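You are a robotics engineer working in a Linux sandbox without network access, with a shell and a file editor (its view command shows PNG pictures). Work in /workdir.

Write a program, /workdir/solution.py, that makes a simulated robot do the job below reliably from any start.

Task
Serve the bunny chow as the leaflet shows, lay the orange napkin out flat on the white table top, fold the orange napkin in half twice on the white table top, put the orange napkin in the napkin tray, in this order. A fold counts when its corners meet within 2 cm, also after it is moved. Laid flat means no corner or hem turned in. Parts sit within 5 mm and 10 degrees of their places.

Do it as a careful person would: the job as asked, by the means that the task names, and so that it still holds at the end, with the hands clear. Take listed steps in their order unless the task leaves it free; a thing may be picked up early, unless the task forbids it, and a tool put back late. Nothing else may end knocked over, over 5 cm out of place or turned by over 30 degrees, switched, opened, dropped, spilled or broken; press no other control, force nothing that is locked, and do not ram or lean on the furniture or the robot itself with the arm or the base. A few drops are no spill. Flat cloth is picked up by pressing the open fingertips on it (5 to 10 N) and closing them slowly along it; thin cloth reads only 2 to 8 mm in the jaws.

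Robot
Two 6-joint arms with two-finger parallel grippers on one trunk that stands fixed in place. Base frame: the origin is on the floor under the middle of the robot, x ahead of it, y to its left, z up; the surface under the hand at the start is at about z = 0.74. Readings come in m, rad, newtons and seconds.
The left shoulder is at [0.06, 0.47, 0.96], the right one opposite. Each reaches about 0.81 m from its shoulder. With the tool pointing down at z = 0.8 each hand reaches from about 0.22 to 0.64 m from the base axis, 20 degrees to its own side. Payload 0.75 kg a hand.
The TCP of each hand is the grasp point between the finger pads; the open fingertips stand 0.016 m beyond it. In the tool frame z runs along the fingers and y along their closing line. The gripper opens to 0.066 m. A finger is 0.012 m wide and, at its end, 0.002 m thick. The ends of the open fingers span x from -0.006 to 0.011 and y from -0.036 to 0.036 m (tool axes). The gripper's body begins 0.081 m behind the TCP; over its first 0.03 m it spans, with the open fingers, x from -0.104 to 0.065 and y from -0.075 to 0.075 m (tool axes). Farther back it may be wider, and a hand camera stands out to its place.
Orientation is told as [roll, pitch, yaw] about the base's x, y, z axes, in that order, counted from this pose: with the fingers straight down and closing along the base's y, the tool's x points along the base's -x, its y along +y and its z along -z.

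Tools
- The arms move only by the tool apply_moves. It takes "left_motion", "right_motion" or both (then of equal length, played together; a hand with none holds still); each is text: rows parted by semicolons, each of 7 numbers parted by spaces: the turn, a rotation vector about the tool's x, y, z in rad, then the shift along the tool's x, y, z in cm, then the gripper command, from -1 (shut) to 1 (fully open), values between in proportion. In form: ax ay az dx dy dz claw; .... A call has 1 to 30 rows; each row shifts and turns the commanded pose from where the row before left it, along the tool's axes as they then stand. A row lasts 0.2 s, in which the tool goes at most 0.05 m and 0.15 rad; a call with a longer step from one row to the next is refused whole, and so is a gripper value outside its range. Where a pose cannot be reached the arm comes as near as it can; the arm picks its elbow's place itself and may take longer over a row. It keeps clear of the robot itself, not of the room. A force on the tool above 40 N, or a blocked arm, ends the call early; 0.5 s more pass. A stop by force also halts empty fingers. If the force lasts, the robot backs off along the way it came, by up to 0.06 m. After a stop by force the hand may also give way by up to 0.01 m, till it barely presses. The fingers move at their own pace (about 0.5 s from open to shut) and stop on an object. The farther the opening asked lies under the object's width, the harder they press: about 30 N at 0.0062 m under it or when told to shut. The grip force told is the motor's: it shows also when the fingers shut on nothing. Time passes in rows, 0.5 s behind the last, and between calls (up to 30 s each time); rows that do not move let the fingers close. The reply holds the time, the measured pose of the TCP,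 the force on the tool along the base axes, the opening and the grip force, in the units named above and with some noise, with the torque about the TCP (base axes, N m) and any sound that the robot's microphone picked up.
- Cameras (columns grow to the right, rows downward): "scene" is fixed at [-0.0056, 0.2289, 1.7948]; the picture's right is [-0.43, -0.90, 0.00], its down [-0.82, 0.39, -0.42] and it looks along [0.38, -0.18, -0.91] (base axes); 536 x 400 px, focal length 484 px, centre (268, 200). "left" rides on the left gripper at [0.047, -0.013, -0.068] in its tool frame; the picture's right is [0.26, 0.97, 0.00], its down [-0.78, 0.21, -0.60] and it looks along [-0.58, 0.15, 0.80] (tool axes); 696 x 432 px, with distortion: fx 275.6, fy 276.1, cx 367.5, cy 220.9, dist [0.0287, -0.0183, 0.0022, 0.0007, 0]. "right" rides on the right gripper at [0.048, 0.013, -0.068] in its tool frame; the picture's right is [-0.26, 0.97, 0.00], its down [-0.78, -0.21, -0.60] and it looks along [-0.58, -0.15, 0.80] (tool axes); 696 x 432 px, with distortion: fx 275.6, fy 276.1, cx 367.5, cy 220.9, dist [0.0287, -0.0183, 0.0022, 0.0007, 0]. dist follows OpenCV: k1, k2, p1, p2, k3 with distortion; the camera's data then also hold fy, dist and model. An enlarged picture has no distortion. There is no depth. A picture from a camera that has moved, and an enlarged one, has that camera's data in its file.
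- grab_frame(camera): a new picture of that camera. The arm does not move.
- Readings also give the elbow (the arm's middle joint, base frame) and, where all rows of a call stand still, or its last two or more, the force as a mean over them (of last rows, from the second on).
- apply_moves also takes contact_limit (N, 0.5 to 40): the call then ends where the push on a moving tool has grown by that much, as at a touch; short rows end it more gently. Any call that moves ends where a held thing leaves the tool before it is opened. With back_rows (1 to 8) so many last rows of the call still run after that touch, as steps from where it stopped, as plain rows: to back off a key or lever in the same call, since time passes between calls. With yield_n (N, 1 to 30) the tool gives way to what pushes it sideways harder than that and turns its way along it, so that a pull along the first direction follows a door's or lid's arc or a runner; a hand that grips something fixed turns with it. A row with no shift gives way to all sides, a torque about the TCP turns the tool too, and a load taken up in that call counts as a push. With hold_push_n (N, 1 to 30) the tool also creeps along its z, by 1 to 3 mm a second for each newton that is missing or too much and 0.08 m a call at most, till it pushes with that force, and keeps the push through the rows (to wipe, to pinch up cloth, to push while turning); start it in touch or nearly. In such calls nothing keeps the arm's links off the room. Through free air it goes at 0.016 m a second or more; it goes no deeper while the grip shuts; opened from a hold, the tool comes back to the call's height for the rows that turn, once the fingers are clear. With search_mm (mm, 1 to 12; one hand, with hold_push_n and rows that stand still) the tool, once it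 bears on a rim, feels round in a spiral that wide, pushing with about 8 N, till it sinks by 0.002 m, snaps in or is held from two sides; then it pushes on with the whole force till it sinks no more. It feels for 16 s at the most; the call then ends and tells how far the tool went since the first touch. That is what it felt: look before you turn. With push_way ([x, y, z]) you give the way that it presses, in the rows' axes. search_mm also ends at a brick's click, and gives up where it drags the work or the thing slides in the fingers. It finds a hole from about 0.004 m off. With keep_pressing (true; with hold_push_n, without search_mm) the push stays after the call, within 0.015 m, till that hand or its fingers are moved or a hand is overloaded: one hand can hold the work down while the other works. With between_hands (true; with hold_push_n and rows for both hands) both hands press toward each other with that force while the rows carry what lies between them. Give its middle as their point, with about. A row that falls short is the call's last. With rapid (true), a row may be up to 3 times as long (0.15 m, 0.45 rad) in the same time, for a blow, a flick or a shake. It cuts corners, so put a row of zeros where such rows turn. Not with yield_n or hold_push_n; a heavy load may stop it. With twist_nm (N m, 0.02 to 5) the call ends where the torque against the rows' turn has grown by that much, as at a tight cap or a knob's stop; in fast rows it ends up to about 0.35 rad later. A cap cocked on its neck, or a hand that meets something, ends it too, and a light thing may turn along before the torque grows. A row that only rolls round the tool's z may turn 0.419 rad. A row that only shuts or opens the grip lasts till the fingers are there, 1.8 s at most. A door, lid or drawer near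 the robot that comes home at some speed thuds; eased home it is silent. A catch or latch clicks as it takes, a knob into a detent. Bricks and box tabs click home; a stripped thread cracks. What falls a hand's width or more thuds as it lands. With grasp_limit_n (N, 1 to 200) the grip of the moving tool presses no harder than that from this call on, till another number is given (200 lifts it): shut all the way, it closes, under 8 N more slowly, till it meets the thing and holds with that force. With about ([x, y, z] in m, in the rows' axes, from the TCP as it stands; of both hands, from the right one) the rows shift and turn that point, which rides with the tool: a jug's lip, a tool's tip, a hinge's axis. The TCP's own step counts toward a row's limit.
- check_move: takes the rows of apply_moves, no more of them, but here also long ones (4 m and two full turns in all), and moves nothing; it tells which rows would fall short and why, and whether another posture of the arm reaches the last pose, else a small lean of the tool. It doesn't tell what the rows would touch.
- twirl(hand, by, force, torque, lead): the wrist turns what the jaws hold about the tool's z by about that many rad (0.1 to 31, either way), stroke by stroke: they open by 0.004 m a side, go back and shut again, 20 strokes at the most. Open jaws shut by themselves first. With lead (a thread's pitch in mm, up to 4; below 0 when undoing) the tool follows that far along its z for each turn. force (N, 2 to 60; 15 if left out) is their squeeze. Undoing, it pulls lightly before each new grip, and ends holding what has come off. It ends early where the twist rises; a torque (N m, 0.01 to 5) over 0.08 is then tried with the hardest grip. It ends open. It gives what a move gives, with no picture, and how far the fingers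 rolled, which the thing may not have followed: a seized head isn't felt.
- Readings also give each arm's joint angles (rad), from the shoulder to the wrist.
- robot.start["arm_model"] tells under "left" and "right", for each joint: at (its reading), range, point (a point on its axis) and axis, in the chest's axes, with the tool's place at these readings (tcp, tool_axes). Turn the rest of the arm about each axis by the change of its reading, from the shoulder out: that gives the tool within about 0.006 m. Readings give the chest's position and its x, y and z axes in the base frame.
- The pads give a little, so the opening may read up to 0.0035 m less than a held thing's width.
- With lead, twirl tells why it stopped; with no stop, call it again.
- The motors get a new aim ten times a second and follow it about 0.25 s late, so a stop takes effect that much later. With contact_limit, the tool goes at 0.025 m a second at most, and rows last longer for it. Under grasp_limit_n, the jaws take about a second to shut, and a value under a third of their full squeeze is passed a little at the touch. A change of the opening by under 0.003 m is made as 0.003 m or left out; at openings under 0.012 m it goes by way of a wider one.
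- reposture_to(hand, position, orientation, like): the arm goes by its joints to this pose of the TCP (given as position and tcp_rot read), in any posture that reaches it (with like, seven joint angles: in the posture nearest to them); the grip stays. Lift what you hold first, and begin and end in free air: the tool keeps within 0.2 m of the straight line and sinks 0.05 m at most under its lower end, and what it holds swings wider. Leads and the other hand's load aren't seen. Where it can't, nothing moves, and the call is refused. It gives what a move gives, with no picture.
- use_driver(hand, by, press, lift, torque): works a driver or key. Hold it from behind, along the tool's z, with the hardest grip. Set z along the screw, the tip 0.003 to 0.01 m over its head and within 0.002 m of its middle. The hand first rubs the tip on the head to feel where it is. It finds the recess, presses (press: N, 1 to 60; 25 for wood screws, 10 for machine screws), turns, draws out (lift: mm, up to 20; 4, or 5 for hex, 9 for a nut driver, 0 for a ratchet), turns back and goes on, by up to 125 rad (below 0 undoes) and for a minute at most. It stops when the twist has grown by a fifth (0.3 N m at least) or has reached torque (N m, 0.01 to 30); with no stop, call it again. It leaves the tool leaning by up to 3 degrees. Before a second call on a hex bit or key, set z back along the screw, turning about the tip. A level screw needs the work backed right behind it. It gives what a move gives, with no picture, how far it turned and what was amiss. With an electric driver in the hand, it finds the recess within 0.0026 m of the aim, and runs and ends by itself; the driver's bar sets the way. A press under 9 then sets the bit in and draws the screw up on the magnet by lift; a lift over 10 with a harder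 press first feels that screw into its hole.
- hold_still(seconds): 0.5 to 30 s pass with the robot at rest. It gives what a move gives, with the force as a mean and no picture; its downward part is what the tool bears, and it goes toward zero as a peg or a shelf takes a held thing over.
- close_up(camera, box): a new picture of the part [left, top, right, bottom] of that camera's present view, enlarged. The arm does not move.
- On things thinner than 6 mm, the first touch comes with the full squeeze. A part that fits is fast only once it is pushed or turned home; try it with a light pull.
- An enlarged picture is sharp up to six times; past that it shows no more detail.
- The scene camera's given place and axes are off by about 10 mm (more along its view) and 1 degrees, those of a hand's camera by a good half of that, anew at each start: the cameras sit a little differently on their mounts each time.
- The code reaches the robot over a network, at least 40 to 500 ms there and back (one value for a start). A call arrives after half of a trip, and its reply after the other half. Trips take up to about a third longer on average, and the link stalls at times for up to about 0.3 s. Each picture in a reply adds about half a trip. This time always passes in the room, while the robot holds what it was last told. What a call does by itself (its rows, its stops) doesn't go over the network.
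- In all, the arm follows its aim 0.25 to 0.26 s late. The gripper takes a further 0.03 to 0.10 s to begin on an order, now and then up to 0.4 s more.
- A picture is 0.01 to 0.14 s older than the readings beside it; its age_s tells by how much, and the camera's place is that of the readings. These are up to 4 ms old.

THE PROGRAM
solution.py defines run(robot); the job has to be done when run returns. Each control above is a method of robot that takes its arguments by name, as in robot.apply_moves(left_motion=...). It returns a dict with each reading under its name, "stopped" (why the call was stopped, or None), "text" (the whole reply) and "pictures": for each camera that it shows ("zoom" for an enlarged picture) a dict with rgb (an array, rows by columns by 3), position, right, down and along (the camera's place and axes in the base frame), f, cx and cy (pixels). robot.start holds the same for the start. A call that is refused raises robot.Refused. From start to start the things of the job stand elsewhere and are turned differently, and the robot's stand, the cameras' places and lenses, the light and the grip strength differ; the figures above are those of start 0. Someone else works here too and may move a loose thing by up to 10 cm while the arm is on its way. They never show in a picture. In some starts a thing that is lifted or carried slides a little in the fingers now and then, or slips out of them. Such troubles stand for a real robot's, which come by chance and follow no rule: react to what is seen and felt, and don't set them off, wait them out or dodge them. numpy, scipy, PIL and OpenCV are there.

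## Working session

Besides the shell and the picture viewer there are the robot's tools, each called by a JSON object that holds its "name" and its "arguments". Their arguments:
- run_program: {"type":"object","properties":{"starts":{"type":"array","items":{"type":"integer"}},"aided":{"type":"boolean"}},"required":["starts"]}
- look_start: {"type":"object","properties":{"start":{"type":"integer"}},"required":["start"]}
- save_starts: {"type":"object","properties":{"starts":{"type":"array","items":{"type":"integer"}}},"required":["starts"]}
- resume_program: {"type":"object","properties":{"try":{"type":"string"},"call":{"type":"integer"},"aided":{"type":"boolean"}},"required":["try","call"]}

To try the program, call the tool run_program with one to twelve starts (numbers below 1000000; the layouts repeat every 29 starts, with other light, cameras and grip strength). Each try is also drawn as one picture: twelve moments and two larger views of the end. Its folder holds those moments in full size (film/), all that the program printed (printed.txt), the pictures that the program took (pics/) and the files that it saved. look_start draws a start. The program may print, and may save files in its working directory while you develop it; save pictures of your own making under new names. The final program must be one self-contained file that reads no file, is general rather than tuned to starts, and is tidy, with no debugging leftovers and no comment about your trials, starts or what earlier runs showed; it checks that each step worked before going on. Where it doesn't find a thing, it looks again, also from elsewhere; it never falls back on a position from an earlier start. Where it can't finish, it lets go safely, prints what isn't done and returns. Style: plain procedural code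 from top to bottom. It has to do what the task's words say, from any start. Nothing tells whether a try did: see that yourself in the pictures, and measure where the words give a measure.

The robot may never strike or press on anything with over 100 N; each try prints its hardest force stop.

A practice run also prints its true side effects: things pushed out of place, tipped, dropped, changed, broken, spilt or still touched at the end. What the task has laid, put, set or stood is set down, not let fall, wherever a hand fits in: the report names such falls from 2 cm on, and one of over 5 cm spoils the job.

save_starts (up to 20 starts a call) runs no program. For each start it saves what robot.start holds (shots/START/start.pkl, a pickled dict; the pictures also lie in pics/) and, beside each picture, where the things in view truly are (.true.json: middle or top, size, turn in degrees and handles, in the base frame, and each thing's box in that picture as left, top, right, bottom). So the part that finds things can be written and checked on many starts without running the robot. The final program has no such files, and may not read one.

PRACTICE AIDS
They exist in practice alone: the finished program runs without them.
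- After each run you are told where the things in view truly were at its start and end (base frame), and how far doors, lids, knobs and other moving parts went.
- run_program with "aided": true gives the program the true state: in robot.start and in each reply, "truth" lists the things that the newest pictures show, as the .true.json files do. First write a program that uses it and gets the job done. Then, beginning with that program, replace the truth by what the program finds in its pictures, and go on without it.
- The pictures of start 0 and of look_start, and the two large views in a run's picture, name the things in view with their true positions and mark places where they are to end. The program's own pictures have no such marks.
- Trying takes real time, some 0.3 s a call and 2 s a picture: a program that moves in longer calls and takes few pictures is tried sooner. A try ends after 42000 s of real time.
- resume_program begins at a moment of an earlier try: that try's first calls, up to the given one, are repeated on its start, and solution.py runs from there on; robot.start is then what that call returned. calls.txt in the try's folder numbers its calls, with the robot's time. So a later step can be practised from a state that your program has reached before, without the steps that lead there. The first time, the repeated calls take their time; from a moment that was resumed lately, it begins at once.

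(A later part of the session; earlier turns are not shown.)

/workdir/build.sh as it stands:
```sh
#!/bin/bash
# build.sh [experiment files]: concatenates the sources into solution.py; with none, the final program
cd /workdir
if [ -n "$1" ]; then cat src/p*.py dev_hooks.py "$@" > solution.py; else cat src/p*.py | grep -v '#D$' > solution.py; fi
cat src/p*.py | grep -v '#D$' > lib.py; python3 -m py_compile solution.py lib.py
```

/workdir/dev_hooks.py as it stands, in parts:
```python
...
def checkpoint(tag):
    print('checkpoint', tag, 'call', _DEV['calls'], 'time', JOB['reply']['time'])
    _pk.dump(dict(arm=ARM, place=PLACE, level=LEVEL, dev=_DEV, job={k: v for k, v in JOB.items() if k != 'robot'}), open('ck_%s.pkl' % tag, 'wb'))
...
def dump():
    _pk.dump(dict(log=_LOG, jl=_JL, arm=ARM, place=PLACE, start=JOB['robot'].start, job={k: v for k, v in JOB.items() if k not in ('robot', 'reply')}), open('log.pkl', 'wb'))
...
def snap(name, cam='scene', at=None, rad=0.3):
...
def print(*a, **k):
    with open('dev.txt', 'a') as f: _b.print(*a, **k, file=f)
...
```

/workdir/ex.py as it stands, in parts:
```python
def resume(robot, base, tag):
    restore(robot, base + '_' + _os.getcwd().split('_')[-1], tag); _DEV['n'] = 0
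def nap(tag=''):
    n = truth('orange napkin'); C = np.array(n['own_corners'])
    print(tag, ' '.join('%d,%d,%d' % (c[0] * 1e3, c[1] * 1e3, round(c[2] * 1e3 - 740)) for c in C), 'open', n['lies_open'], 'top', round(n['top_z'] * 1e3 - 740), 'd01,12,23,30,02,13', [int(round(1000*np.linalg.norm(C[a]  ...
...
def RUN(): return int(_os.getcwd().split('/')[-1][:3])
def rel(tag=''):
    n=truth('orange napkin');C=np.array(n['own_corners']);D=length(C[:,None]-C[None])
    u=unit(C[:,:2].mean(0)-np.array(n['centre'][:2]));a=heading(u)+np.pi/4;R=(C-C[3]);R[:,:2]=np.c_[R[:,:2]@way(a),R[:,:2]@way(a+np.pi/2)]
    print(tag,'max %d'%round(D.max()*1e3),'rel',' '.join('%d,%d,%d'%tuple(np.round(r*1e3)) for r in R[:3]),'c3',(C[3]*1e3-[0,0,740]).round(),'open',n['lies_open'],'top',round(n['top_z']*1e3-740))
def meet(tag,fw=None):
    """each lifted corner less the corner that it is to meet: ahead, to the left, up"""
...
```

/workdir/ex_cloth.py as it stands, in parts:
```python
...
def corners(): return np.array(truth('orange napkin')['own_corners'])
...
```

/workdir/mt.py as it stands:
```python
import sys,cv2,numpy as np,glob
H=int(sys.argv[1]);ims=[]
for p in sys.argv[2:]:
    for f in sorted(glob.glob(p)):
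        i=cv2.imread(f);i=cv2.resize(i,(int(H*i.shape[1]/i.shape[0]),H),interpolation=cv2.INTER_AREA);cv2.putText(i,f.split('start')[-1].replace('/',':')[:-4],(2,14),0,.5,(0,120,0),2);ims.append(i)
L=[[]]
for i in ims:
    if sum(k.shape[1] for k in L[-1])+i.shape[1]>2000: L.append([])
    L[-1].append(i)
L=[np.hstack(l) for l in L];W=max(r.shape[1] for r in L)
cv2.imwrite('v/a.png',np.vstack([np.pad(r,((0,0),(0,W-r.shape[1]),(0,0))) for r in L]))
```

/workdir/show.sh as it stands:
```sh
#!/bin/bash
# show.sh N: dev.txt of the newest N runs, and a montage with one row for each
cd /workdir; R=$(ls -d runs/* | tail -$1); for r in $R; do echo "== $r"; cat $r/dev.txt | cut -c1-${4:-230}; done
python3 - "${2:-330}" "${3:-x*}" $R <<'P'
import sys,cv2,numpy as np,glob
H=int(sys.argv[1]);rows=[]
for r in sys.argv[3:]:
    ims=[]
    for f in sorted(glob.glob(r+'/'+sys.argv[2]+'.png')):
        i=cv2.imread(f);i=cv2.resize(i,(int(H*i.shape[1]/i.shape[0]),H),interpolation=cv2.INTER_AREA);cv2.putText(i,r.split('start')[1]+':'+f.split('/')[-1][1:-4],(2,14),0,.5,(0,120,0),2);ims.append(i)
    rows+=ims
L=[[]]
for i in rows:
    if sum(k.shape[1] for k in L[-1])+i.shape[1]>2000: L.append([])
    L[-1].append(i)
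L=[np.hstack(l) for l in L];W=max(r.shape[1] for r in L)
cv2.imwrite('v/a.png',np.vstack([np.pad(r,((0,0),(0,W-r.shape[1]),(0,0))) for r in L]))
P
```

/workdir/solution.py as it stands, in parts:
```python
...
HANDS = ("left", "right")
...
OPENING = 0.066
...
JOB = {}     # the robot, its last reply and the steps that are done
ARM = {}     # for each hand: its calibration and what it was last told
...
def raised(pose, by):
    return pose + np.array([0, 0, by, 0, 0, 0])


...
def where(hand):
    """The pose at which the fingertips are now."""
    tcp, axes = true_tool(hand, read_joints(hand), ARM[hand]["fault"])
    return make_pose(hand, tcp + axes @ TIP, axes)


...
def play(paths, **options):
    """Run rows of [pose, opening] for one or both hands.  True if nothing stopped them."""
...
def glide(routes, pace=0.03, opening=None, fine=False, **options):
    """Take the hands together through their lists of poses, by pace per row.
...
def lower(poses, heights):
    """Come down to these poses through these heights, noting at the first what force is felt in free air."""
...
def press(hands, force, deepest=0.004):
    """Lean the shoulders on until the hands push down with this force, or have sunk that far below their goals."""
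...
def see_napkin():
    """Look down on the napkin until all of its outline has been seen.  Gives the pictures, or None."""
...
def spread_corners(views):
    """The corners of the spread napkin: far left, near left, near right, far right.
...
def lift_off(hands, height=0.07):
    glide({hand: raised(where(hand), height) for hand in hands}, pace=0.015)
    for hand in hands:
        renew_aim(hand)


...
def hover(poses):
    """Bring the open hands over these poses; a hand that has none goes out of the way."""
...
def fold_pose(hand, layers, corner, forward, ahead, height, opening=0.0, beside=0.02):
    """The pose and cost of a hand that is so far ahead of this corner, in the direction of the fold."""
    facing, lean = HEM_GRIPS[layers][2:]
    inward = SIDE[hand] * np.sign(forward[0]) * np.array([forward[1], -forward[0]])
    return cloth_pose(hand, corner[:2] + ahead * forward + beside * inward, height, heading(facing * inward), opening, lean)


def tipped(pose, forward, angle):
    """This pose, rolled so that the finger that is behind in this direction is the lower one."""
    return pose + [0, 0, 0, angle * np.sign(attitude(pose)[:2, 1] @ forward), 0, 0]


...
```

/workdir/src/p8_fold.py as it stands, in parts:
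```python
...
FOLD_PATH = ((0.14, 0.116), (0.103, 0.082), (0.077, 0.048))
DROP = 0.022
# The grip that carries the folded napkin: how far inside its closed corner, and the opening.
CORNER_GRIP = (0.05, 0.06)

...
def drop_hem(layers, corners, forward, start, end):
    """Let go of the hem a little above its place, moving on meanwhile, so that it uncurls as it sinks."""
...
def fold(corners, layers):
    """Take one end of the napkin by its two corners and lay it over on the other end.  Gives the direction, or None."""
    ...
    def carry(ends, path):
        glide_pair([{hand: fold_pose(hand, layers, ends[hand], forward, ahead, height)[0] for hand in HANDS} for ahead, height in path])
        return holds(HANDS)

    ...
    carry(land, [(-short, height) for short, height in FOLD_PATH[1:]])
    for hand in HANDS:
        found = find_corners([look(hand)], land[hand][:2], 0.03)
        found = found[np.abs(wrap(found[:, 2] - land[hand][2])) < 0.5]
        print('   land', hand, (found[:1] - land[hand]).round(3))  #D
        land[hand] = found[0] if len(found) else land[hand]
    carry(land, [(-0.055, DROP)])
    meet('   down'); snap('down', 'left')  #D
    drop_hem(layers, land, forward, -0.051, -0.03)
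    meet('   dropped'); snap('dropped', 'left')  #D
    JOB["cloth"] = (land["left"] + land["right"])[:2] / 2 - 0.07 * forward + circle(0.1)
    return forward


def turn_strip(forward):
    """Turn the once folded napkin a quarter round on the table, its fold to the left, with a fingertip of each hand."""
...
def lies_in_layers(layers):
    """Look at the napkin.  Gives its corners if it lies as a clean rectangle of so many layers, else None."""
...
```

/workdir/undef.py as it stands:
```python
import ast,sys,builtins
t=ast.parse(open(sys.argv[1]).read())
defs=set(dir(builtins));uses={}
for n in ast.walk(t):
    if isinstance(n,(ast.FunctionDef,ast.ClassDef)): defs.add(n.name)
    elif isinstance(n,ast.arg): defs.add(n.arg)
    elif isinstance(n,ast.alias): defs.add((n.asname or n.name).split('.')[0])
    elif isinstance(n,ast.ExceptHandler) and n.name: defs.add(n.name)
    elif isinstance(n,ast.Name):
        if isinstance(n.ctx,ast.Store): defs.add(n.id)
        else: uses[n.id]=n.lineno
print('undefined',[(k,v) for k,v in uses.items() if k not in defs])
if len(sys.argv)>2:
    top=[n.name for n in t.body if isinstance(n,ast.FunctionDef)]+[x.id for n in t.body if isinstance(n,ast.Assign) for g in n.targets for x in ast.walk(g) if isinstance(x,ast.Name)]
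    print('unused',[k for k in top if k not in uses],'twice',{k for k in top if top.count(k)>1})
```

```bash
cd /workdir && python3 - <<'P'
s=open('src/p8_fold.py').read()
s=s.replace('''DROP = 0.022
''','''DROP = 0.022
PULL_END = -0.025
''')
s=s.replace('''    drop_hem(layers, land, forward, -0.051, -0.03)
''','''    carry(land, [(PULL_END, DROP)])
    meet('   pulled'); nap('     ')  #D
    drop_hem(layers, land, forward, PULL_END + 0.004, PULL_END + 0.025)
''')
open('src/p8_fold.py','w').write(s)
P
cat > e36.py <<'P'
def run(robot):
    global PULL_END,FOLD_PATH
    resume(robot,'100','flat')
    PULL_END,apex={103:(-.025,.116),104:(-.005,.116),105:(-.025,.13)}[RUN()]
    FOLD_PATH=((0.14, apex), (0.103, 0.082+(apex-.116)*.7), (0.077, 0.048));print('VARIANT',PULL_END,apex)
    try:
        f=fold(JOB['Q'],1);JOB['fw']=f;lies_in_layers(2);checkpoint('f1')
        turn_strip(f);Q=lies_in_layers(2);JOB['Q']=Q;checkpoint('turned')
        f=fold(Q,2);JOB['fw']=f;lies_in_layers(4);rel('F2');checkpoint('f2')
    finally: dump()
P
./build.sh ex.py e36.py && python3 undef.py solution.py
```

```text
undefined []
```

{"name": "resume_program", "arguments": {"try": "100_start0", "call": 407, "aided": true}}

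```text
start 0: the program ran to its end; ended at 854 s after 113 calls; force stops 0; side effects: none; picture: runs/103_start0/film.png
truly, at the start (base frame, m): serving board middle [0.292, -0.208, 0.748], turned -93.0 degrees; curry-filled loaf middle [0.448, -0.098, 0.77], turned 59.0 degrees; bread plug middle [0.383, 0.008, 0.752], turned -14.0 degrees; sambal spoon middle [0.485, -0.198, 0.746], turned -155.0 degrees; carrot sambal dish middle [0.55, -0.083, 0.756], turned 143.0 degrees; chutney dish middle [0.382, -0.402, 0.756], turned -6.0 degrees; raita dish middle [0.277, -0.375, 0.756], turned -136.0 degrees; orange napkin middle [0.471, 0.186, 0.759], its own corners [[0.447, 0.205, 0.741], [0.422, 0.133, 0.749], [0.506, 0.051, 0.741], [0.531, 0.258, 0.743]], 28% lying open; tray top [0.389, 0.428, 0.745], turned -78.0 degrees; napkin tray middle [0.389, 0.428, 0.754], turned -78.0 degrees; leaflet middle [0.715, -0.168, 0.873], turned -92.0 degrees
truly, at the end (base frame, m): serving board middle [0.287, -0.284, 0.748], turned -92.0 degrees; curry-filled loaf middle [0.289, -0.221, 0.779], turned -92.0 degrees; bread plug middle [0.289, -0.223, 0.812], turned 88.0 degrees; sambal spoon middle [0.229, -0.323, 0.755], turned -92.0 degrees; carrot sambal dish middle [0.337, -0.298, 0.765], turned 169.0 degrees; chutney dish middle [0.334, -0.362, 0.765], turned -106.0 degrees; raita dish middle [0.282, -0.329, 0.765], turned 134.0 degrees; orange napkin middle [0.494, -0.001, 0.746], its own corners [[0.57, -0.038, 0.747], [0.471, 0.042, 0.742], [0.553, -0.078, 0.748], [0.568, -0.08, 0.741]], 26% lying open; white table top top [0.506, 0.04, 0.74], turned -90.0 degrees; leaflet middle [0.715, -0.168, 0.873], turned -92.0 degrees
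```

{"name": "resume_program", "arguments": {"try": "100_start0", "call": 407, "aided": true}}

```text
start 0: the program ran to its end; ended at 866 s after 121 calls; force stops 0; side effects: none; picture: runs/104_start0/film.png
truly, at the start (base frame, m): serving board middle [0.292, -0.208, 0.748], turned -93.0 degrees; curry-filled loaf middle [0.448, -0.098, 0.77], turned 59.0 degrees; bread plug middle [0.383, 0.008, 0.752], turned -14.0 degrees; sambal spoon middle [0.485, -0.198, 0.746], turned -155.0 degrees; carrot sambal dish middle [0.55, -0.083, 0.756], turned 143.0 degrees; chutney dish middle [0.382, -0.402, 0.756], turned -6.0 degrees; raita dish middle [0.277, -0.375, 0.756], turned -136.0 degrees; orange napkin middle [0.471, 0.186, 0.759], its own corners [[0.447, 0.205, 0.741], [0.422, 0.133, 0.749], [0.506, 0.051, 0.741], [0.531, 0.258, 0.743]], 28% lying open; tray top [0.389, 0.428, 0.745], turned -78.0 degrees; napkin tray middle [0.389, 0.428, 0.754], turned -78.0 degrees; leaflet middle [0.715, -0.168, 0.873], turned -92.0 degrees
truly, at the end (base frame, m): serving board middle [0.287, -0.284, 0.748], turned -92.0 degrees; curry-filled loaf middle [0.289, -0.221, 0.779], turned -92.0 degrees; bread plug middle [0.289, -0.223, 0.812], turned 88.0 degrees; sambal spoon middle [0.229, -0.323, 0.755], turned -92.0 degrees; carrot sambal dish middle [0.337, -0.298, 0.765], turned 169.0 degrees; chutney dish middle [0.334, -0.362, 0.765], turned -106.0 degrees; raita dish middle [0.282, -0.329, 0.765], turned 134.0 degrees; orange napkin middle [0.519, 0.005, 0.746], its own corners [[0.601, -0.015, 0.749], [0.532, 0.047, 0.742], [0.588, -0.054, 0.746], [0.607, -0.059, 0.741]], 26% lying open; white table top top [0.506,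 0.04, 0.74], turned -90.0 degrees; leaflet middle [0.715, -0.168, 0.873], turned -92.0 degrees
```

{"name": "resume_program", "arguments": {"try": "100_start0", "call": 407, "aided": true}}

```text
start 0: the program ran to its end; ended at 854 s after 116 calls; force stops 0; side effects: none; picture: runs/105_start0/film.png
truly, at the start (base frame, m): serving board middle [0.292, -0.208, 0.748], turned -93.0 degrees; curry-filled loaf middle [0.448, -0.098, 0.77], turned 59.0 degrees; bread plug middle [0.383, 0.008, 0.752], turned -14.0 degrees; sambal spoon middle [0.485, -0.198, 0.746], turned -155.0 degrees; carrot sambal dish middle [0.55, -0.083, 0.756], turned 143.0 degrees; chutney dish middle [0.382, -0.402, 0.756], turned -6.0 degrees; raita dish middle [0.277, -0.375, 0.756], turned -136.0 degrees; orange napkin middle [0.471, 0.186, 0.759], its own corners [[0.447, 0.205, 0.741], [0.422, 0.133, 0.749], [0.506, 0.051, 0.741], [0.531, 0.258, 0.743]], 28% lying open; tray top [0.389, 0.428, 0.745], turned -78.0 degrees; napkin tray middle [0.389, 0.428, 0.754], turned -78.0 degrees; leaflet middle [0.715, -0.168, 0.873], turned -92.0 degrees
truly, at the end (base frame, m): serving board middle [0.287, -0.284, 0.748], turned -92.0 degrees; curry-filled loaf middle [0.289, -0.221, 0.779], turned -92.0 degrees; bread plug middle [0.289, -0.223, 0.812], turned 88.0 degrees; sambal spoon middle [0.229, -0.323, 0.755], turned -92.0 degrees; carrot sambal dish middle [0.337, -0.298, 0.765], turned 169.0 degrees; chutney dish middle [0.334, -0.362, 0.765], turned -106.0 degrees; raita dish middle [0.282, -0.329, 0.765], turned 134.0 degrees; orange napkin middle [0.501, 0.006, 0.745], its own corners [[0.566, -0.015, 0.745], [0.501, 0.047, 0.742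], [0.58, -0.051, 0.744], [0.57, -0.066, 0.741]], 25% lying open; white table top top [0.506, 0.04, 0.74], turned -90.0 degrees; leaflet middle [0.715, -0.168, 0.873], turned -92.0 degrees
```

```bash
cd /workdir && ./show.sh 3 330 'x*_L*' 170 | grep -v 'corner \|behind\|land \|costs\|checkpoint'
```

```text
== runs/103_start0
VARIANT -0.025 0.116
FOLD 1 [ 1.   -0.03] 317,194,1 302,-100,1 591,-110,1 610,180,1 open 0.98 top 7 d01,12,23,30,02,13 [294, 289, 291, 293, 409, 416]
   touch [(array([0.7, 0.1, 3.1]), 8.7), (array([0.4, 0.1, 2.9]), 8.7)] gap [0.0053, 0.009]
   pinched 0>3: -258,2,1 1>2: -257,5,0 open 0.93 top 16
   lifted 0>3: -201,6,56 1>2: -202,-3,48 open 0.71 top 69
   apex 0>3: -155,-2,109 1>2: -162,5,98 open 0.58 top 123
   down 0>3: -64,-3,15 1>2: -71,1,10 open 0.54 top 29
   pulled 0>3: -36,-2,15 1>2: -43,3,11 open 0.5 top 29
      559,176,16 542,-106,12 585,-110,1 595,177,1 open 0.5 top 29 d01,12,23,30,02,13 [283, 45, 287, 39, 288, 288]
   dropped 0>3: -40,2,10 1>2: -51,-4,9 open 0.5 top 17
L2 share 0.468 [0.54 0.8  0.95 0.39] [ -7.  -7. -14.   4.] 555,180,11 536,-112,10 587,-110,1 595,177,1 open 0.5 top 17 d01,12,23,30,02,13 [293, 52, 287, 41, 292, 295]
L2 share 0.469 [0.8  0.94 0.72 0.56] [-6. -5. -9.  5.] 574,-27,8 279,-33,11 286,-84,1 576,-71,1 open 0.5 top 17 d01,12,23,30,02,13 [295, 52, 290, 45, 294, 300]
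FOLD 2 [1.   0.06] 574,-27,8 279,-33,11 286,-84,1 576,-71,1 open 0.5 top 17 d01,12,23,30,02,13 [295, 52, 290, 45, 294, 300]
   touch [(array([-1.8,  3. ,  3.6]), 12.7), (array([0.2, 1.2, 2.1]), 12.2)]   [487] stop: row 6 (right hand): the held thing left the tool; the comma []
 gap [0.0022, 0.0015]
   pinched 2>3: -280,11,10 1>0: -268,19,19 open 0.47 top 27
   lifted 2>3: -209,0,63 1>0: -176,9,65 open 0.37 top 78
   apex 2>3: -166,1,116 1>0: -131,84,8 open 0.29 top 132
   down 2>3: -73,2,25 1>0: -120,87,-9 open 0.27 top 39
   pulled 2>3: -41,3,29 1>0: -93,87,-8 open 0.26 top 43
      570,-39,10 472,42,2 527,-80,30 568,-80,1 open 0.26 top 43 d01,12,23,30,02,13 [127, 137, 50, 42, 63, 155]
   dropped 2>3: -15,3,7 1>0: -94,86,-5 open 0.26 top 21
L4 share 0.236 [0.77 0.75 0.77 0.55] [-7. -5.  1.  3.] 570,-38,7 471,42,2 553,-78,8 568,-80,1 open 0.26 top 21 d01,12,23,30,02,13 [127, 145, 17, 42, 43, 156]
F2 max 156 rel 6,42,6 -83,132,1 -15,4,7 c3 [568. -80.   1.] open 0.26 top 21
== runs/104_start0
VARIANT -0.005 0.116
FOLD 1 [ 1.   -0.03] 317,194,1 302,-100,1 591,-110,1 610,180,1 open 0.98 top 7 d01,12,23,30,02,13 [294, 289, 291, 293, 409, 416]
   touch [(array([ 0.9, -0.6,  3.2]), 8.1), (array([-0.5, -0.8,  2.9]), 10.3)] gap [0.0037, 0.0092]
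   pinched 0>3: -259,0,2 1>2: -258,5,0 open 0.93 top 15
   lifted 0>3: -205,9,57 1>2: -202,1,49 open 0.72 top 70
   apex 0>3: -155,2,113 1>2: -162,7,99 open 0.58 top 125
   down 0>3: -68,4,18 1>2: -65,2,9 open 0.52 top 31
   pulled 0>3: -51,4,18 1>2: -41,4,10 open 0.5 top 31
      580,180,19 564,-105,11 605,-110,1 631,174,1 open 0.5 top 31 d01,12,23,30,02,13 [286, 42, 285, 54, 292, 287]
   dropped 0>3: -41,4,12 1>2: -48,-1,8 open 0.5 top 19
L2 share 0.470 [0.57 0.77 0.92 0.36] [ -9.  -4. -11.   1.] 590,180,13 558,-111,9 606,-111,1 631,175,1 open 0.5 top 19 d01,12,23,30,02,13 [293, 49, 287, 43, 292, 295]
L2 share 0.471 [0.79 0.95 0.77 0.52] [-5. -4. -9.  3.] 574,-31,12 281,-39,9 287,-88,1 577,-71,1 open 0.5 top 19 d01,12,23,30,02,13 [293, 50, 290, 42, 293, 298]
FOLD 2 [1.   0.07] 574,-31,12 281,-39,9 287,-88,1 577,-71,1 open 0.5 top 19 d01,12,23,30,02,13 [293, 50, 290, 42, 293, 298]
   touch [(array([-0.9,  0.8,  3.7]), 11.0), (array([1. , 0.6, 1.9]), 11.5)]   [497] stop: row 5 (right hand): the held thing left the tool; the comma []
 gap [0.0022, 0.0018]
   pinched 2>3: -262,19,21 1>0: -287,20,4 open 0.47 top 23
   lifted 2>3: -199,12,78 1>0: -203,30,74 open 0.37 top 89
   apex 2>3: -158,14,132 1>0: -103,104,20 open 0.3 top 133
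   down 2>3: -60,18,47 1>0: -70,76,-10 open 0.27 top 48
   pulled 2>3: -53,14,40 1>0: -64,71,-9 open 0.26 top 41
      601,-19,11 532,47,2 552,-49,41 606,-59,1 open 0.26 top 41 d01,12,23,30,02,13 [96, 106, 68, 42, 65, 129]
   dropped 2>3: -19,6,5 1>0: -64,67,-7 open 0.26 top 29
L4 share 0.240 [0.77 0.8  0.73 0.42] [-7. -4.  1.  6.] 601,-15,9 532,47,2 588,-54,6 607,-59,1 open 0.26 top 29 d01,12,23,30,02,13 [93, 116, 20, 45, 41, 130]
F2 max 130 rel 12,43,8 -27,127,1 -16,12,5 c3 [607. -59.   1.] open 0.26 top 29
== runs/105_start0
VARIANT -0.025 0.13
FOLD 1 [ 1.   -0.03] 317,194,1 302,-100,1 591,-110,1 610,180,1 open 0.98 top 7 d01,12,23,30,02,13 [294, 289, 291, 293, 409, 416]
   touch [(array([1.6, 0.2, 2.8]), 9.3), (array([ 1.1, -0.7,  3.1]), 7.5)]   [421] stop: row 3 (left hand): the held thing left the tool; the comman []
 gap [0.002, 0.0079]
   pinched 0>3: -259,6,2 1>2: -255,10,-1 open 0.92 top 20
   lifted 0>3: -201,11,63 1>2: -193,7,51 open 0.71 top 75
   apex 0>3: -156,2,124 1>2: -156,12,111 open 0.57 top 136
   down 0>3: -61,-1,25 1>2: -61,10,17 open 0.52 top 40
   pulled 0>3: -31,-6,25 1>2: -46,6,18 open 0.5 top 42
      563,174,26 545,-100,19 591,-107,1 594,179,1 open 0.5 top 42 d01,12,23,30,02,13 [275, 50, 286, 40, 283, 284]
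   dropped 0>3: -43,-1,7 1>2: -50,-7,6 open 0.5 top 19
L2 share 0.469 [0.49 0.9  0.92 0.34] [ -9.  -5. -12.   2.] 552,179,8 542,-112,7 592,-107,1 595,179,1 open 0.5 top 19 d01,12,23,30,02,13 [291, 51, 286, 44, 289, 296]
L2 share 0.470 [0.83 0.93 0.65 0.52] [ -7.  -5. -11.   1.] 574,-21,5 282,-36,8 290,-88,1 579,-66,1 open 0.51 top 17 d01,12,23,30,02,13 [292, 53, 290, 45, 292, 299]
FOLD 2 [1.  0.1] 574,-21,5 282,-36,8 290,-88,1 579,-66,1 open 0.51 top 17 d01,12,23,30,02,13 [292, 53, 290, 45, 292, 299]
   touch [(array([-0.7,  1.3,  3.7]), 12.6), (array([ 0.3, -1.2,  2. ]), 12.4)]   [490] stop: row 6 (left hand): the held thing left the tool; the comman []
 gap [0.0022, 0.0018]
   pinched 2>3: -262,18,22 1>0: -286,24,9 open 0.47 top 23
   lifted 2>3: -204,10,79 1>0: -197,31,80 open 0.37 top 88
   apex 2>3: -161,10,143 1>0: -131,76,69 open 0.29 top 144
   down 2>3: -62,12,46 1>0: -78,70,-4 open 0.26 top 48
   pulled 2>3: -34,12,44 1>0: -57,72,-5 open 0.23 top 47
      566,-19,7 502,47,2 535,-56,45 570,-65,1 open 0.23 top 47 d01,12,23,30,02,13 [92, 116, 57, 47, 61, 131]
   dropped 2>3: 11,14,3 1>0: -59,68,-3 open 0.25 top 23
L4 share 0.235 [0.74 0.81 0.65 0.  ] [-19.  -7.   3.   4.] 566,-15,5 501,47,2 580,-51,4 570,-66,1 open 0.25 top 23 d01,12,23,30,02,13 [90, 126, 18, 51, 39, 132]
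F2 max 132 rel 12,50,4 -31,129,1 14,11,3 c3 [570. -66.   1.] open 0.25 top 23
```

```bash
cd /workdir && python3 mt.py 330 'runs/103_start0/x0[1-4]*' 'runs/104_start0/x0[1-4]*' 'runs/105_start0/x0[1-4]*'; ls runs/103_start0
```

```text
calls.txt
ck_f1.pkl
ck_f2.pkl
ck_turned.pkl
dev.txt
film
film.png
log.pkl
pics
printed.txt
solution.py
x01_pinched.png
x02_down.png
x03_dropped.png
x04_L2.png
x05_L2.png
x06_pinched.png
x07_down.png
x08_dropped.png
x09_L4.png
```

View /workdir/v/a.png

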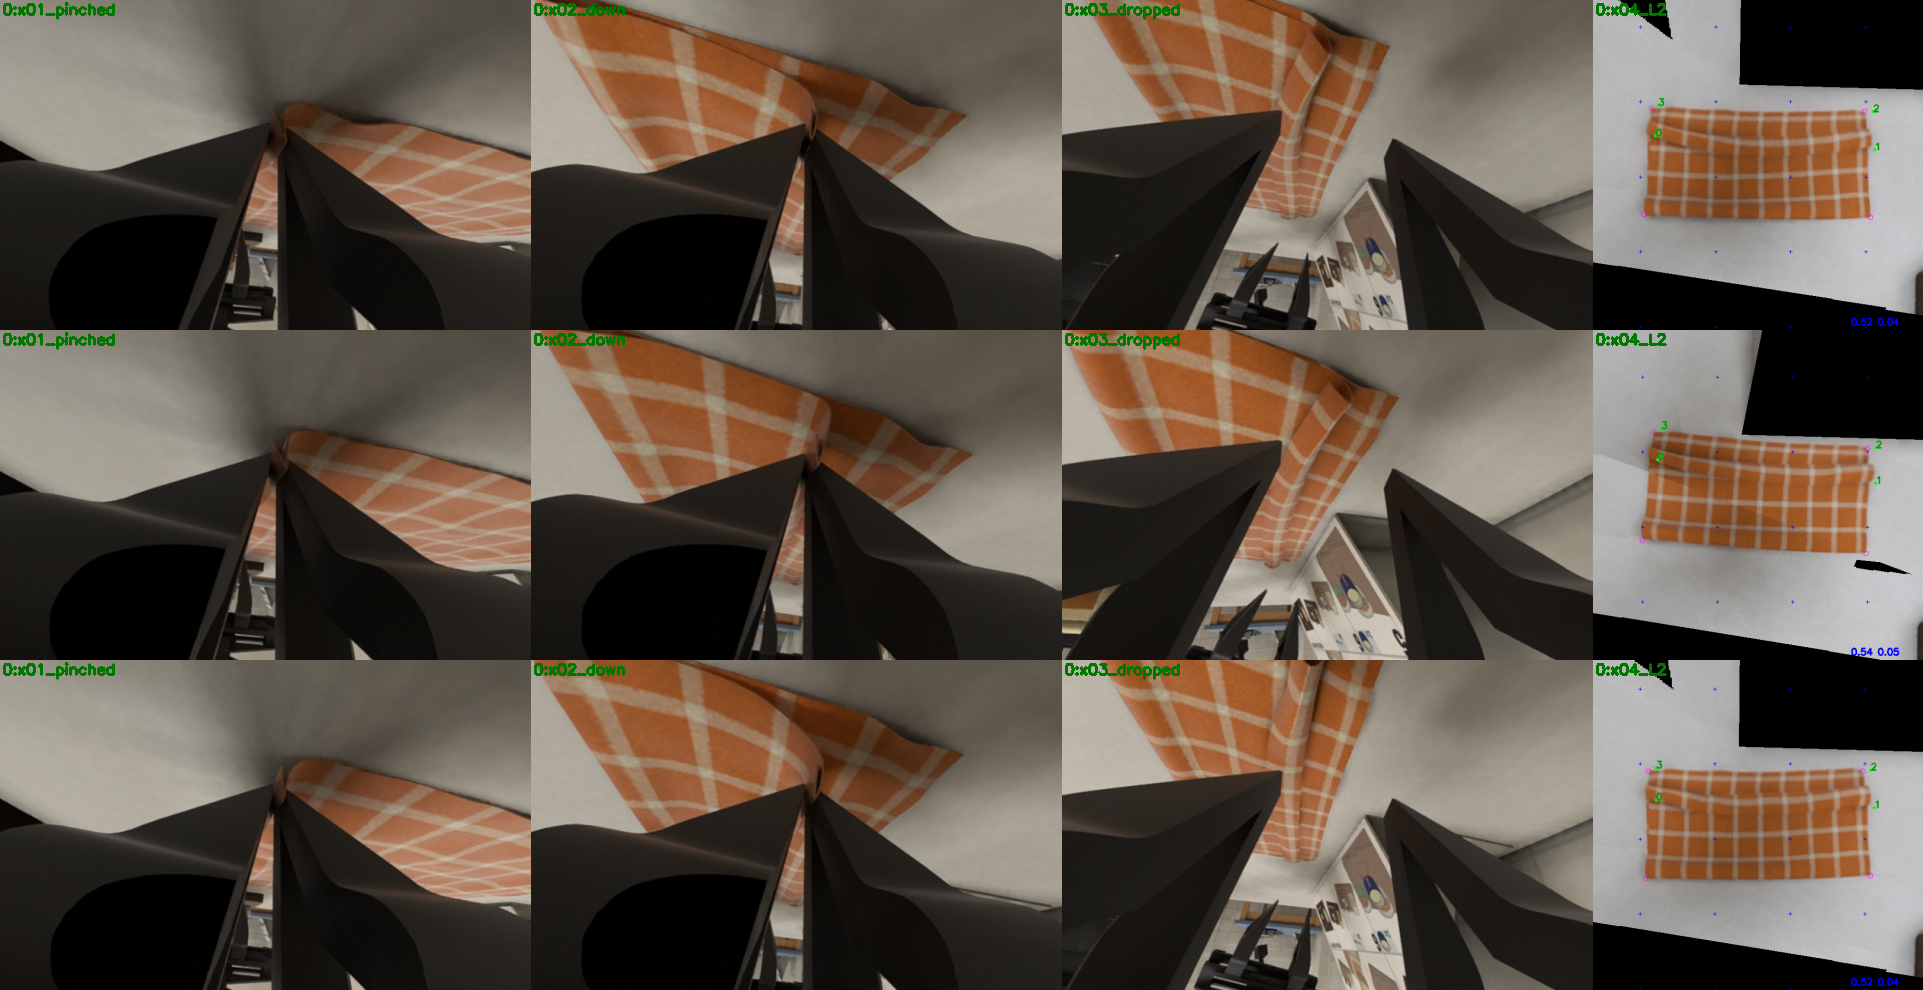

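```bash
cd /workdir && grep checkpoint runs/103_start0/dev.txt; cat > e37.py <<'P'
def brush(layers, corners, forward, behind, tip=0.05, force=5.0):
    def row(hand, opening, tip, shift=0.0):
        pose = fold_pose(hand, layers, corners[hand], forward, 0.03 - behind, 0.002 * layers + abs(tip) * opening / 2, OPENING, 0.013)[0]
        return np.r_[tipped(pose, forward, tip) + np.r_[(opening / 2 - 0.03 + shift) * forward, 0, 0, 0, 0], opening]
    start = {hand: row(hand, 0.013, tip)[:6] for hand in HANDS}
    glide({hand: raised(pose, 0.05) for hand, pose in start.items()}, pace=0.015, opening=0.013)
    lower(start, [0.028, 0.012, 0.003])
    press(HANDS, force, 0.012)
    meet('   pinned'); snap('pinned','left')
    for ops in ((.02,.026,.032,.038),(.044,.05),(.057,.064)):
        play({hand: [row(hand, opening, tip) for opening in ops] for hand in HANDS})
        meet('   brushed %.3f'%ops[-1]); snap('brushed', 'left')
    print('      drift', [((where(h) - ARM[h]['goal'])[:3] * 1e3).round() for h in HANDS])
    return row
def run(robot):
    resume(robot,'103','f1')
    try:
        f=JOB['fw'];Q=spread_corners(see_napkin());hem=dict(zip(HANDS,Q[[0,3]]));meet('start')
        hover({hand: fold_pose(hand, 1, hem[hand], f, -0.04, 0.0, OPENING)[0] for hand in HANDS})
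        row=brush(1,hem,f,0.066)
        play({hand: [row(hand, 0.064, tip) for tip in (0.02, -0.02, -0.06)] for hand in HANDS});meet('   pressed');snap('pressed','left')
        lift_off(HANDS);meet('   off');snap('off','left')
        JOB['robot'].hold_still(seconds=10);meet('   10 s')
        lies_in_layers(2);checkpoint('f1')
    finally: dump()
P
./build.sh ex.py e37.py && python3 undef.py solution.py
```

```text
checkpoint f1 call 451 time 733.1
checkpoint turned call 473 time 784.6
checkpoint f2 call 520 time 853.0
undefined []
```

{"name": "resume_program", "arguments": {"try": "103_start0", "call": 451, "aided": true}}

```text
start 0: the program ran to its end; ended at 794 s after 35 calls; force stops 0; side effects: none; picture: runs/106_start0/film.png
truly, at the start (base frame, m): serving board middle [0.292, -0.208, 0.748], turned -93.0 degrees; curry-filled loaf middle [0.448, -0.098, 0.77], turned 59.0 degrees; bread plug middle [0.383, 0.008, 0.752], turned -14.0 degrees; sambal spoon middle [0.485, -0.198, 0.746], turned -155.0 degrees; carrot sambal dish middle [0.55, -0.083, 0.756], turned 143.0 degrees; chutney dish middle [0.382, -0.402, 0.756], turned -6.0 degrees; raita dish middle [0.277, -0.375, 0.756], turned -136.0 degrees; orange napkin middle [0.471, 0.186, 0.759], its own corners [[0.447, 0.205, 0.741], [0.422, 0.133, 0.749], [0.506, 0.051, 0.741], [0.531, 0.258, 0.743]], 28% lying open; tray top [0.389, 0.428, 0.745], turned -78.0 degrees; napkin tray middle [0.389, 0.428, 0.754], turned -78.0 degrees; leaflet middle [0.715, -0.168, 0.873], turned -92.0 degrees
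truly, at the end (base frame, m): serving board middle [0.287, -0.284, 0.748], turned -92.0 degrees; curry-filled loaf middle [0.289, -0.221, 0.779], turned -92.0 degrees; bread plug middle [0.289, -0.223, 0.812], turned 88.0 degrees; sambal spoon middle [0.229, -0.323, 0.755], turned -92.0 degrees; carrot sambal dish middle [0.337, -0.298, 0.765], turned 169.0 degrees; chutney dish middle [0.334, -0.362, 0.765], turned -106.0 degrees; raita dish middle [0.282, -0.329, 0.765], turned 134.0 degrees; orange napkin middle [0.515, 0.036, 0.742], its own corners [[0.568, 0.172, 0.759], [0.533, -0.11, 0.746], [0.584, -0.108, 0.741], [0.593, 0.178, 0.741]], 50% lying open; white table top top [0.506, 0.04, 0.74], turned -90.0 degrees; tray top [0.389, 0.428, 0.745], turned -78.0 degrees; leaflet middle [0.715, -0.168, 0.873], turned -92.0 degrees
```

```bash
cd /workdir && ./show.sh 1 300 'x*' 170
```

```text
== runs/106_start0
start 0>3: -40,2,10 1>2: -51,-4,9 open 0.5 top 17
   pinned 0>3: -38,1,10 1>2: -52,-5,1 open 0.5 top 17
   brushed 0.038 0>3: -20,-12,12 1>2: -51,-4,4 open 0.49 top 15
   brushed 0.050 0>3: -10,-15,2 1>2: -52,-4,5 open 0.5 top 15
   brushed 0.064 0>3: -17,-12,15 1>2: -52,-2,4 open 0.5 top 16
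      drift [array([-2., -2., -1.]), array([-1.,  7.,  2.])]
   pressed 0>3: -20,-9,18 1>2: -51,-5,5 open 0.5 top 18
   off 0>3: -25,-7,18 1>2: -51,-4,5 open 0.5 top 19
   10 s 0>3: -25,-7,18 1>2: -51,-4,5 open 0.5 top 19
L2 share 0.467 [0.62 0.79 0.9  0.36] [ -9.  -7. -10.   2.] 568,172,19 533,-110,6 584,-108,1 593,178,1 open 0.5 top 19 d01,12,23,30,02,13 [284, 51, 286, 31, 281, 294]
checkpoint f1 call 486 time 793.6
```

View /workdir/v/a.png

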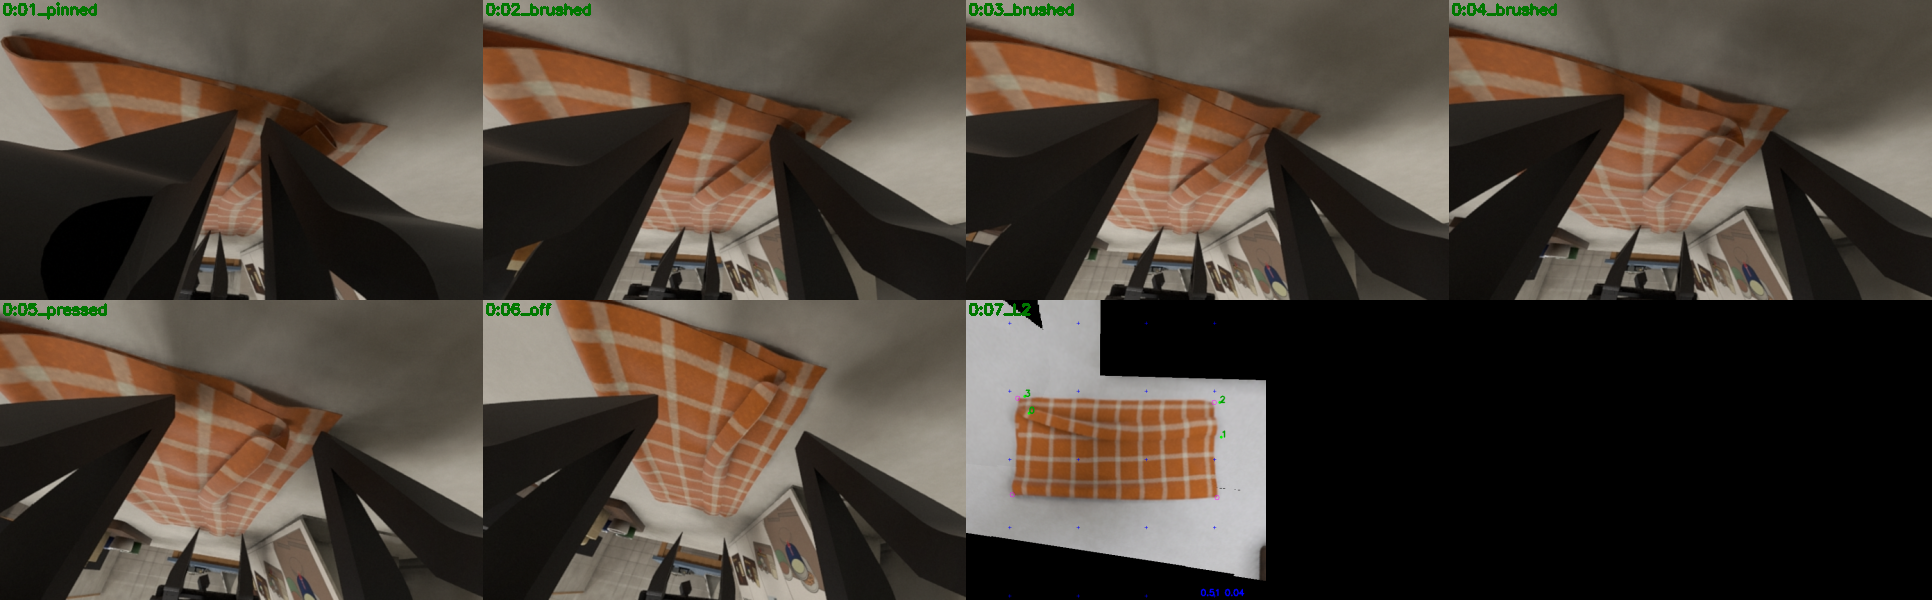

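```bash
cd /workdir && for r in runs/0[3-9]*; do [ -f $r/dev.txt ] && grep -H -i -m2 'variant' $r/dev.txt | cut -c6-120; done | head -60; grep -n 'HEM_GRIPS\|def fold_pose' -A1 src_bak_1850/p8_fold.py | head -20; grep -n 'def fold' -A22 src_old_1206/*.py | head -90
```

```text
075_start8/dev.txt:VARIANT 0.062 (0.022, 0.026) 9.0 0 0.35
076_start8/dev.txt:VARIANT 0.044 (0.022, 0.026) 17.0 0 0.35
077_start8/dev.txt:VARIANT 0.044 (0.022, 0.026) 9.0 0.044 0.35
078_start8/dev.txt:VARIANT classical 0.024 0.036 8.0
079_start8/dev.txt:VARIANT classical 0.032 0.044 16.0
080_start8/dev.txt:VARIANT classical 0.046 0.058 12.0
081_start8/dev.txt:VARIANT mid 0.062 18.0 {'left': 0.052, 'right': -0.048}
082_start8/dev.txt:VARIANT mid 0.048 18.0 {'left': 0.052, 'right': -0.048}
083_start8/dev.txt:VARIANT mid 0.062 14.0 {'left': 0.0}
084_start8/dev.txt:VARIANT mid 0.062 14.0 {'left': 0.03}
085_start8/dev.txt:VARIANT mid 0.048 14.0 {'left': 0.0}
086_start8/dev.txt:VARIANT carry 1 0.046 0.058 16.0 False 0.0
087_start8/dev.txt:VARIANT carry -1 0.046 0.058 16.0 False 0.0
088_start8/dev.txt:VARIANT carry 0 0.046 0.058 16.0 False 0.0
089_start8/dev.txt:VARIANT carry 0.5 0.05 0.06 16.0 False 0.0
090_start8/dev.txt:VARIANT carry 1 0.022 0.036 16.0 True 0.0
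091_start8/dev.txt:VARIANT carry 1 0.106 0.064 18.0 False 0.0
092_start0/dev.txt:VARIANT {'outer': 0.005, 'opening': 0.036, 'aside': 0.013, 'force': 7.0}
093_start0/dev.txt:VARIANT {'outer': 0.018, 'opening': 0.048, 'aside': 0.013, 'force': 9.0}
094_start0/dev.txt:VARIANT {'outer': 0.018, 'opening': 0.048, 'aside': 0.024, 'force': 9.0}
095_start5/dev.txt:VARIANT {'outer': 0.005, 'opening': 0.036, 'aside': 0.013, 'force': 7.0}
096_start5/dev.txt:VARIANT {'outer': 0.018, 'opening': 0.048, 'aside': 0.013, 'force': 9.0}
097_start5/dev.txt:VARIANT {'outer': 0.018, 'opening': 0.048, 'aside': 0.024, 'force': 9.0}
7:HEM_GRIPS = {1: (0.022, 0.034, 1, -0.4), 2: (0.032, 0.044, -1, 0.3)}
8-BESIDE = 0.02
--
14:def fold_pose(hand, layers, corner, forward, ahead, height, opening=0.0):
15-    """The pose and cost of a hand that is so far ahead of this corner, in the direction of the fold."""
16:    facing, lean = HEM_GRIPS[layers][2:]
17-    inward = SIDE[hand] * np.sign(forward[0]) * np.array([forward[1], -forward[0]])
--
23:    inside, opening = HEM_GRIPS[layers][:2]
24-    pose, cost = fold_pose(hand, layers, corner, forward, inside - opening / 2, 0.0, opening)
--
76:    inside, opening = HEM_GRIPS[layers][:2]
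77-    hover({hand: hem_pose(hand, layers, lift[hand], forward)[0] for hand in HANDS})
```

```bash
cd /workdir && for r in runs/0*; do [ -f $r/dev.txt ] && grep -H '^L2 \|^L4 ' $r/dev.txt | awk '{printf "%s %s ", substr($1,6,10), substr($1,length($1)-1); s=$0; sub(/.*open/,"open",s); print s}' | sed 's/d01,12,23,30,02,13//' ; done | head -120
```

```text
071_start2 L2 open 0.46 top 20  [282, 16, 292, 27, 287, 289]
071_start4 L2 open 0.5 top 15  [289, 15, 290, 2, 290, 289]
071_start4 L2 open 0.5 top 15  [286, 15, 287, 1, 286, 287]
071_start4 L4 open 0.27 top 18  [22, 16, 11, 2, 12, 21]
071_start4 L4 open 0.27 top 17  [21, 16, 12, 2, 12, 21]
071_start6 L2 open 0.49 top 21  [264, 21, 291, 21, 276, 280]
072_start8 L2 open 0.5 top 24  [291, 9, 294, 20, 292, 294]
072_start8 L4 open 0.32 top 44  [97, 73, 98, 141, 163, 110]
073_start8 L4 open 0.25 top 28  [28, 7, 20, 10, 29, 20]
074_start8 L4 open 0.31 top 36  [32, 60, 149, 135, 87, 146]
075_start8 L4 open 0.26 top 25  [15, 11, 25, 29, 14, 28]
078_start8 L4 open 0.27 top 37  [17, 182, 177, 4, 175, 21]
079_start8 L4 open 0.27 top 15  [6, 13, 20, 2, 18, 7]
080_start8 L4 open 0.26 top 24  [22, 11, 26, 2, 25, 22]
081_start8 L4 open 0.29 top 28  [57, 35, 56, 87, 54, 91]
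082_start8 L4 open 0.26 top 21  [84, 6, 9, 84, 89, 7]
083_start8 L4 open 0.24 top 29  [106, 10, 3, 107, 109, 7]
084_start8 L4 open 0.25 top 22  [78, 11, 85, 7, 87, 76]
085_start8 L4 open 0.26 top 31  [26, 12, 13, 13, 24, 17]
```

```bash
cd /workdir && grep -n 'def .*fold\|def flip' e*.py ex_cloth.py | head -30; sed -n 1,40p e18.py | cut -c1-220
```

```text
e17.py:1:def fold_over(lift, land, inside=.022, opening=.034, apex=.145, lean=-.4, drop=.028, force=7.0, side=.014, S=None):
e18.py:1:def s_fold(corners, place, apex=.126):
e19.py:12:def fold_over(lift, land, inside=.022, opening=.034, apex=.145, lean=-.4, drop=.028, force=7.0, side=.014, out=1, tip=.03):
e24.py:6:        def P(ahead,height,op=0.0): return {h:fold_pose(h,2,land[h],fw,ahead,height,op)[0] for h in HANDS}
e26.py:1:def midfold(Q,opening,inset=0.02,force=8.0):
def s_fold(corners, place, apex=.126):
    hover({hand: corner_pose(hand, corners[hand])[0] for hand in HANDS})
    seen = {hand: closer_corner(hand, corners[hand]) for hand in HANDS}
    poses = {hand: corner_pose(hand, seen[hand])[0] for hand in HANDS};print(poses)
    if not pinch(poses): return
    nap('pinched')
    start=np.r_[(poses['left'][:2]+poses['right'][:2])/2,heading(poses['left'][:2]-poses['right'][:2])-np.pi/2]
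    span=hands_span();print('span',span)
    inset={h:abs(own_frame(start,seen[h][:2])[1]-own_frame(start,where(h)[:2])[1]) for h in HANDS};print(inset)
    mid=np.r_[place[:2],0.0]
    glide_pair([pair_poses('spread',start,span,0,.04),pair_poses('spread',start,span,-.11,.2)]+[pair_poses('spread',mid+s*(place-mid),span,.07*s,.3) for s in (0,.33,.67,1)],.02);nap('hang');st()
    snap('hang',at=[*place[:2],.85],rad=.28)
    glide_pair([pair_poses('spread',place,span,a,z) for a,z in ((.085,.28),(.0,.195),(-.072,apex))],.015);nap('apex');st();snap('apex',at=[*place[:2],.78],rad=.24)
    glide_pair([pair_poses('spread',place,span,a,z) for a,z in ((-.035,apex*.68),(-.0,apex*.36))],.015);nap('late');st()
    d=way(place[2]);land={}
    for h in HANDS:
        guess=laid([.072,SIDE[h]*.146],place)
        v=look(h);f=find_corners([v],guess,.05,.002);print('   land',h,guess,f[:2]);cv2.imwrite('x%02d_l%s.png'%(_DEV['n'],h),v['rgb'][...,::-1])
        f=f[np.abs(wrap(f[:,2]-place[2]+SIDE[h]*.75*np.pi))<.4];land[h]=f[0,:2] if len(f) else guess
    yaw=heading(land['left']-land['right'])-np.pi/2;d=way(yaw);s=way(yaw+np.pi/2)
    P={h:cloth_pose(h,land[h]-.041*d-SIDE[h]*inset[h]*s,0.0,yaw-SIDE[h]*np.pi/2,PINCH,LEAN)[0] for h in HANDS};print(P)
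    glide({h:raised(P[h],.022)-np.r_[.015*d,0,0,0,0] for h in HANDS},.012)
    lower(P,[.012,.005]);trim(HANDS,.002,1);press(P,4.0,.016);nap('down');st()
    for h in HANDS: snap('d',h)
    steps = np.linspace(0.3, 1, 7)[:, None]
    play({hand: np.r_[ARM[hand]["goal"], 0.0] + steps * np.r_[.02*d, 0, 0, 0, 0, PINCH + 0.004] for hand in HANDS});nap('open');st()
    for h in HANDS: snap('o',h)
    lift_off(HANDS);nap('off')
    JOB['cloth']=place[:2]+circle(.1)
def run(robot):
    resume(robot,'059','flat')
    try:
        vs,Q=top()
        s_fold(dict(left=Q[0],right=Q[3]),np.array([.395,.06,-1.35]));vs,Q=top();checkpoint('f1')
    finally: dump()
```

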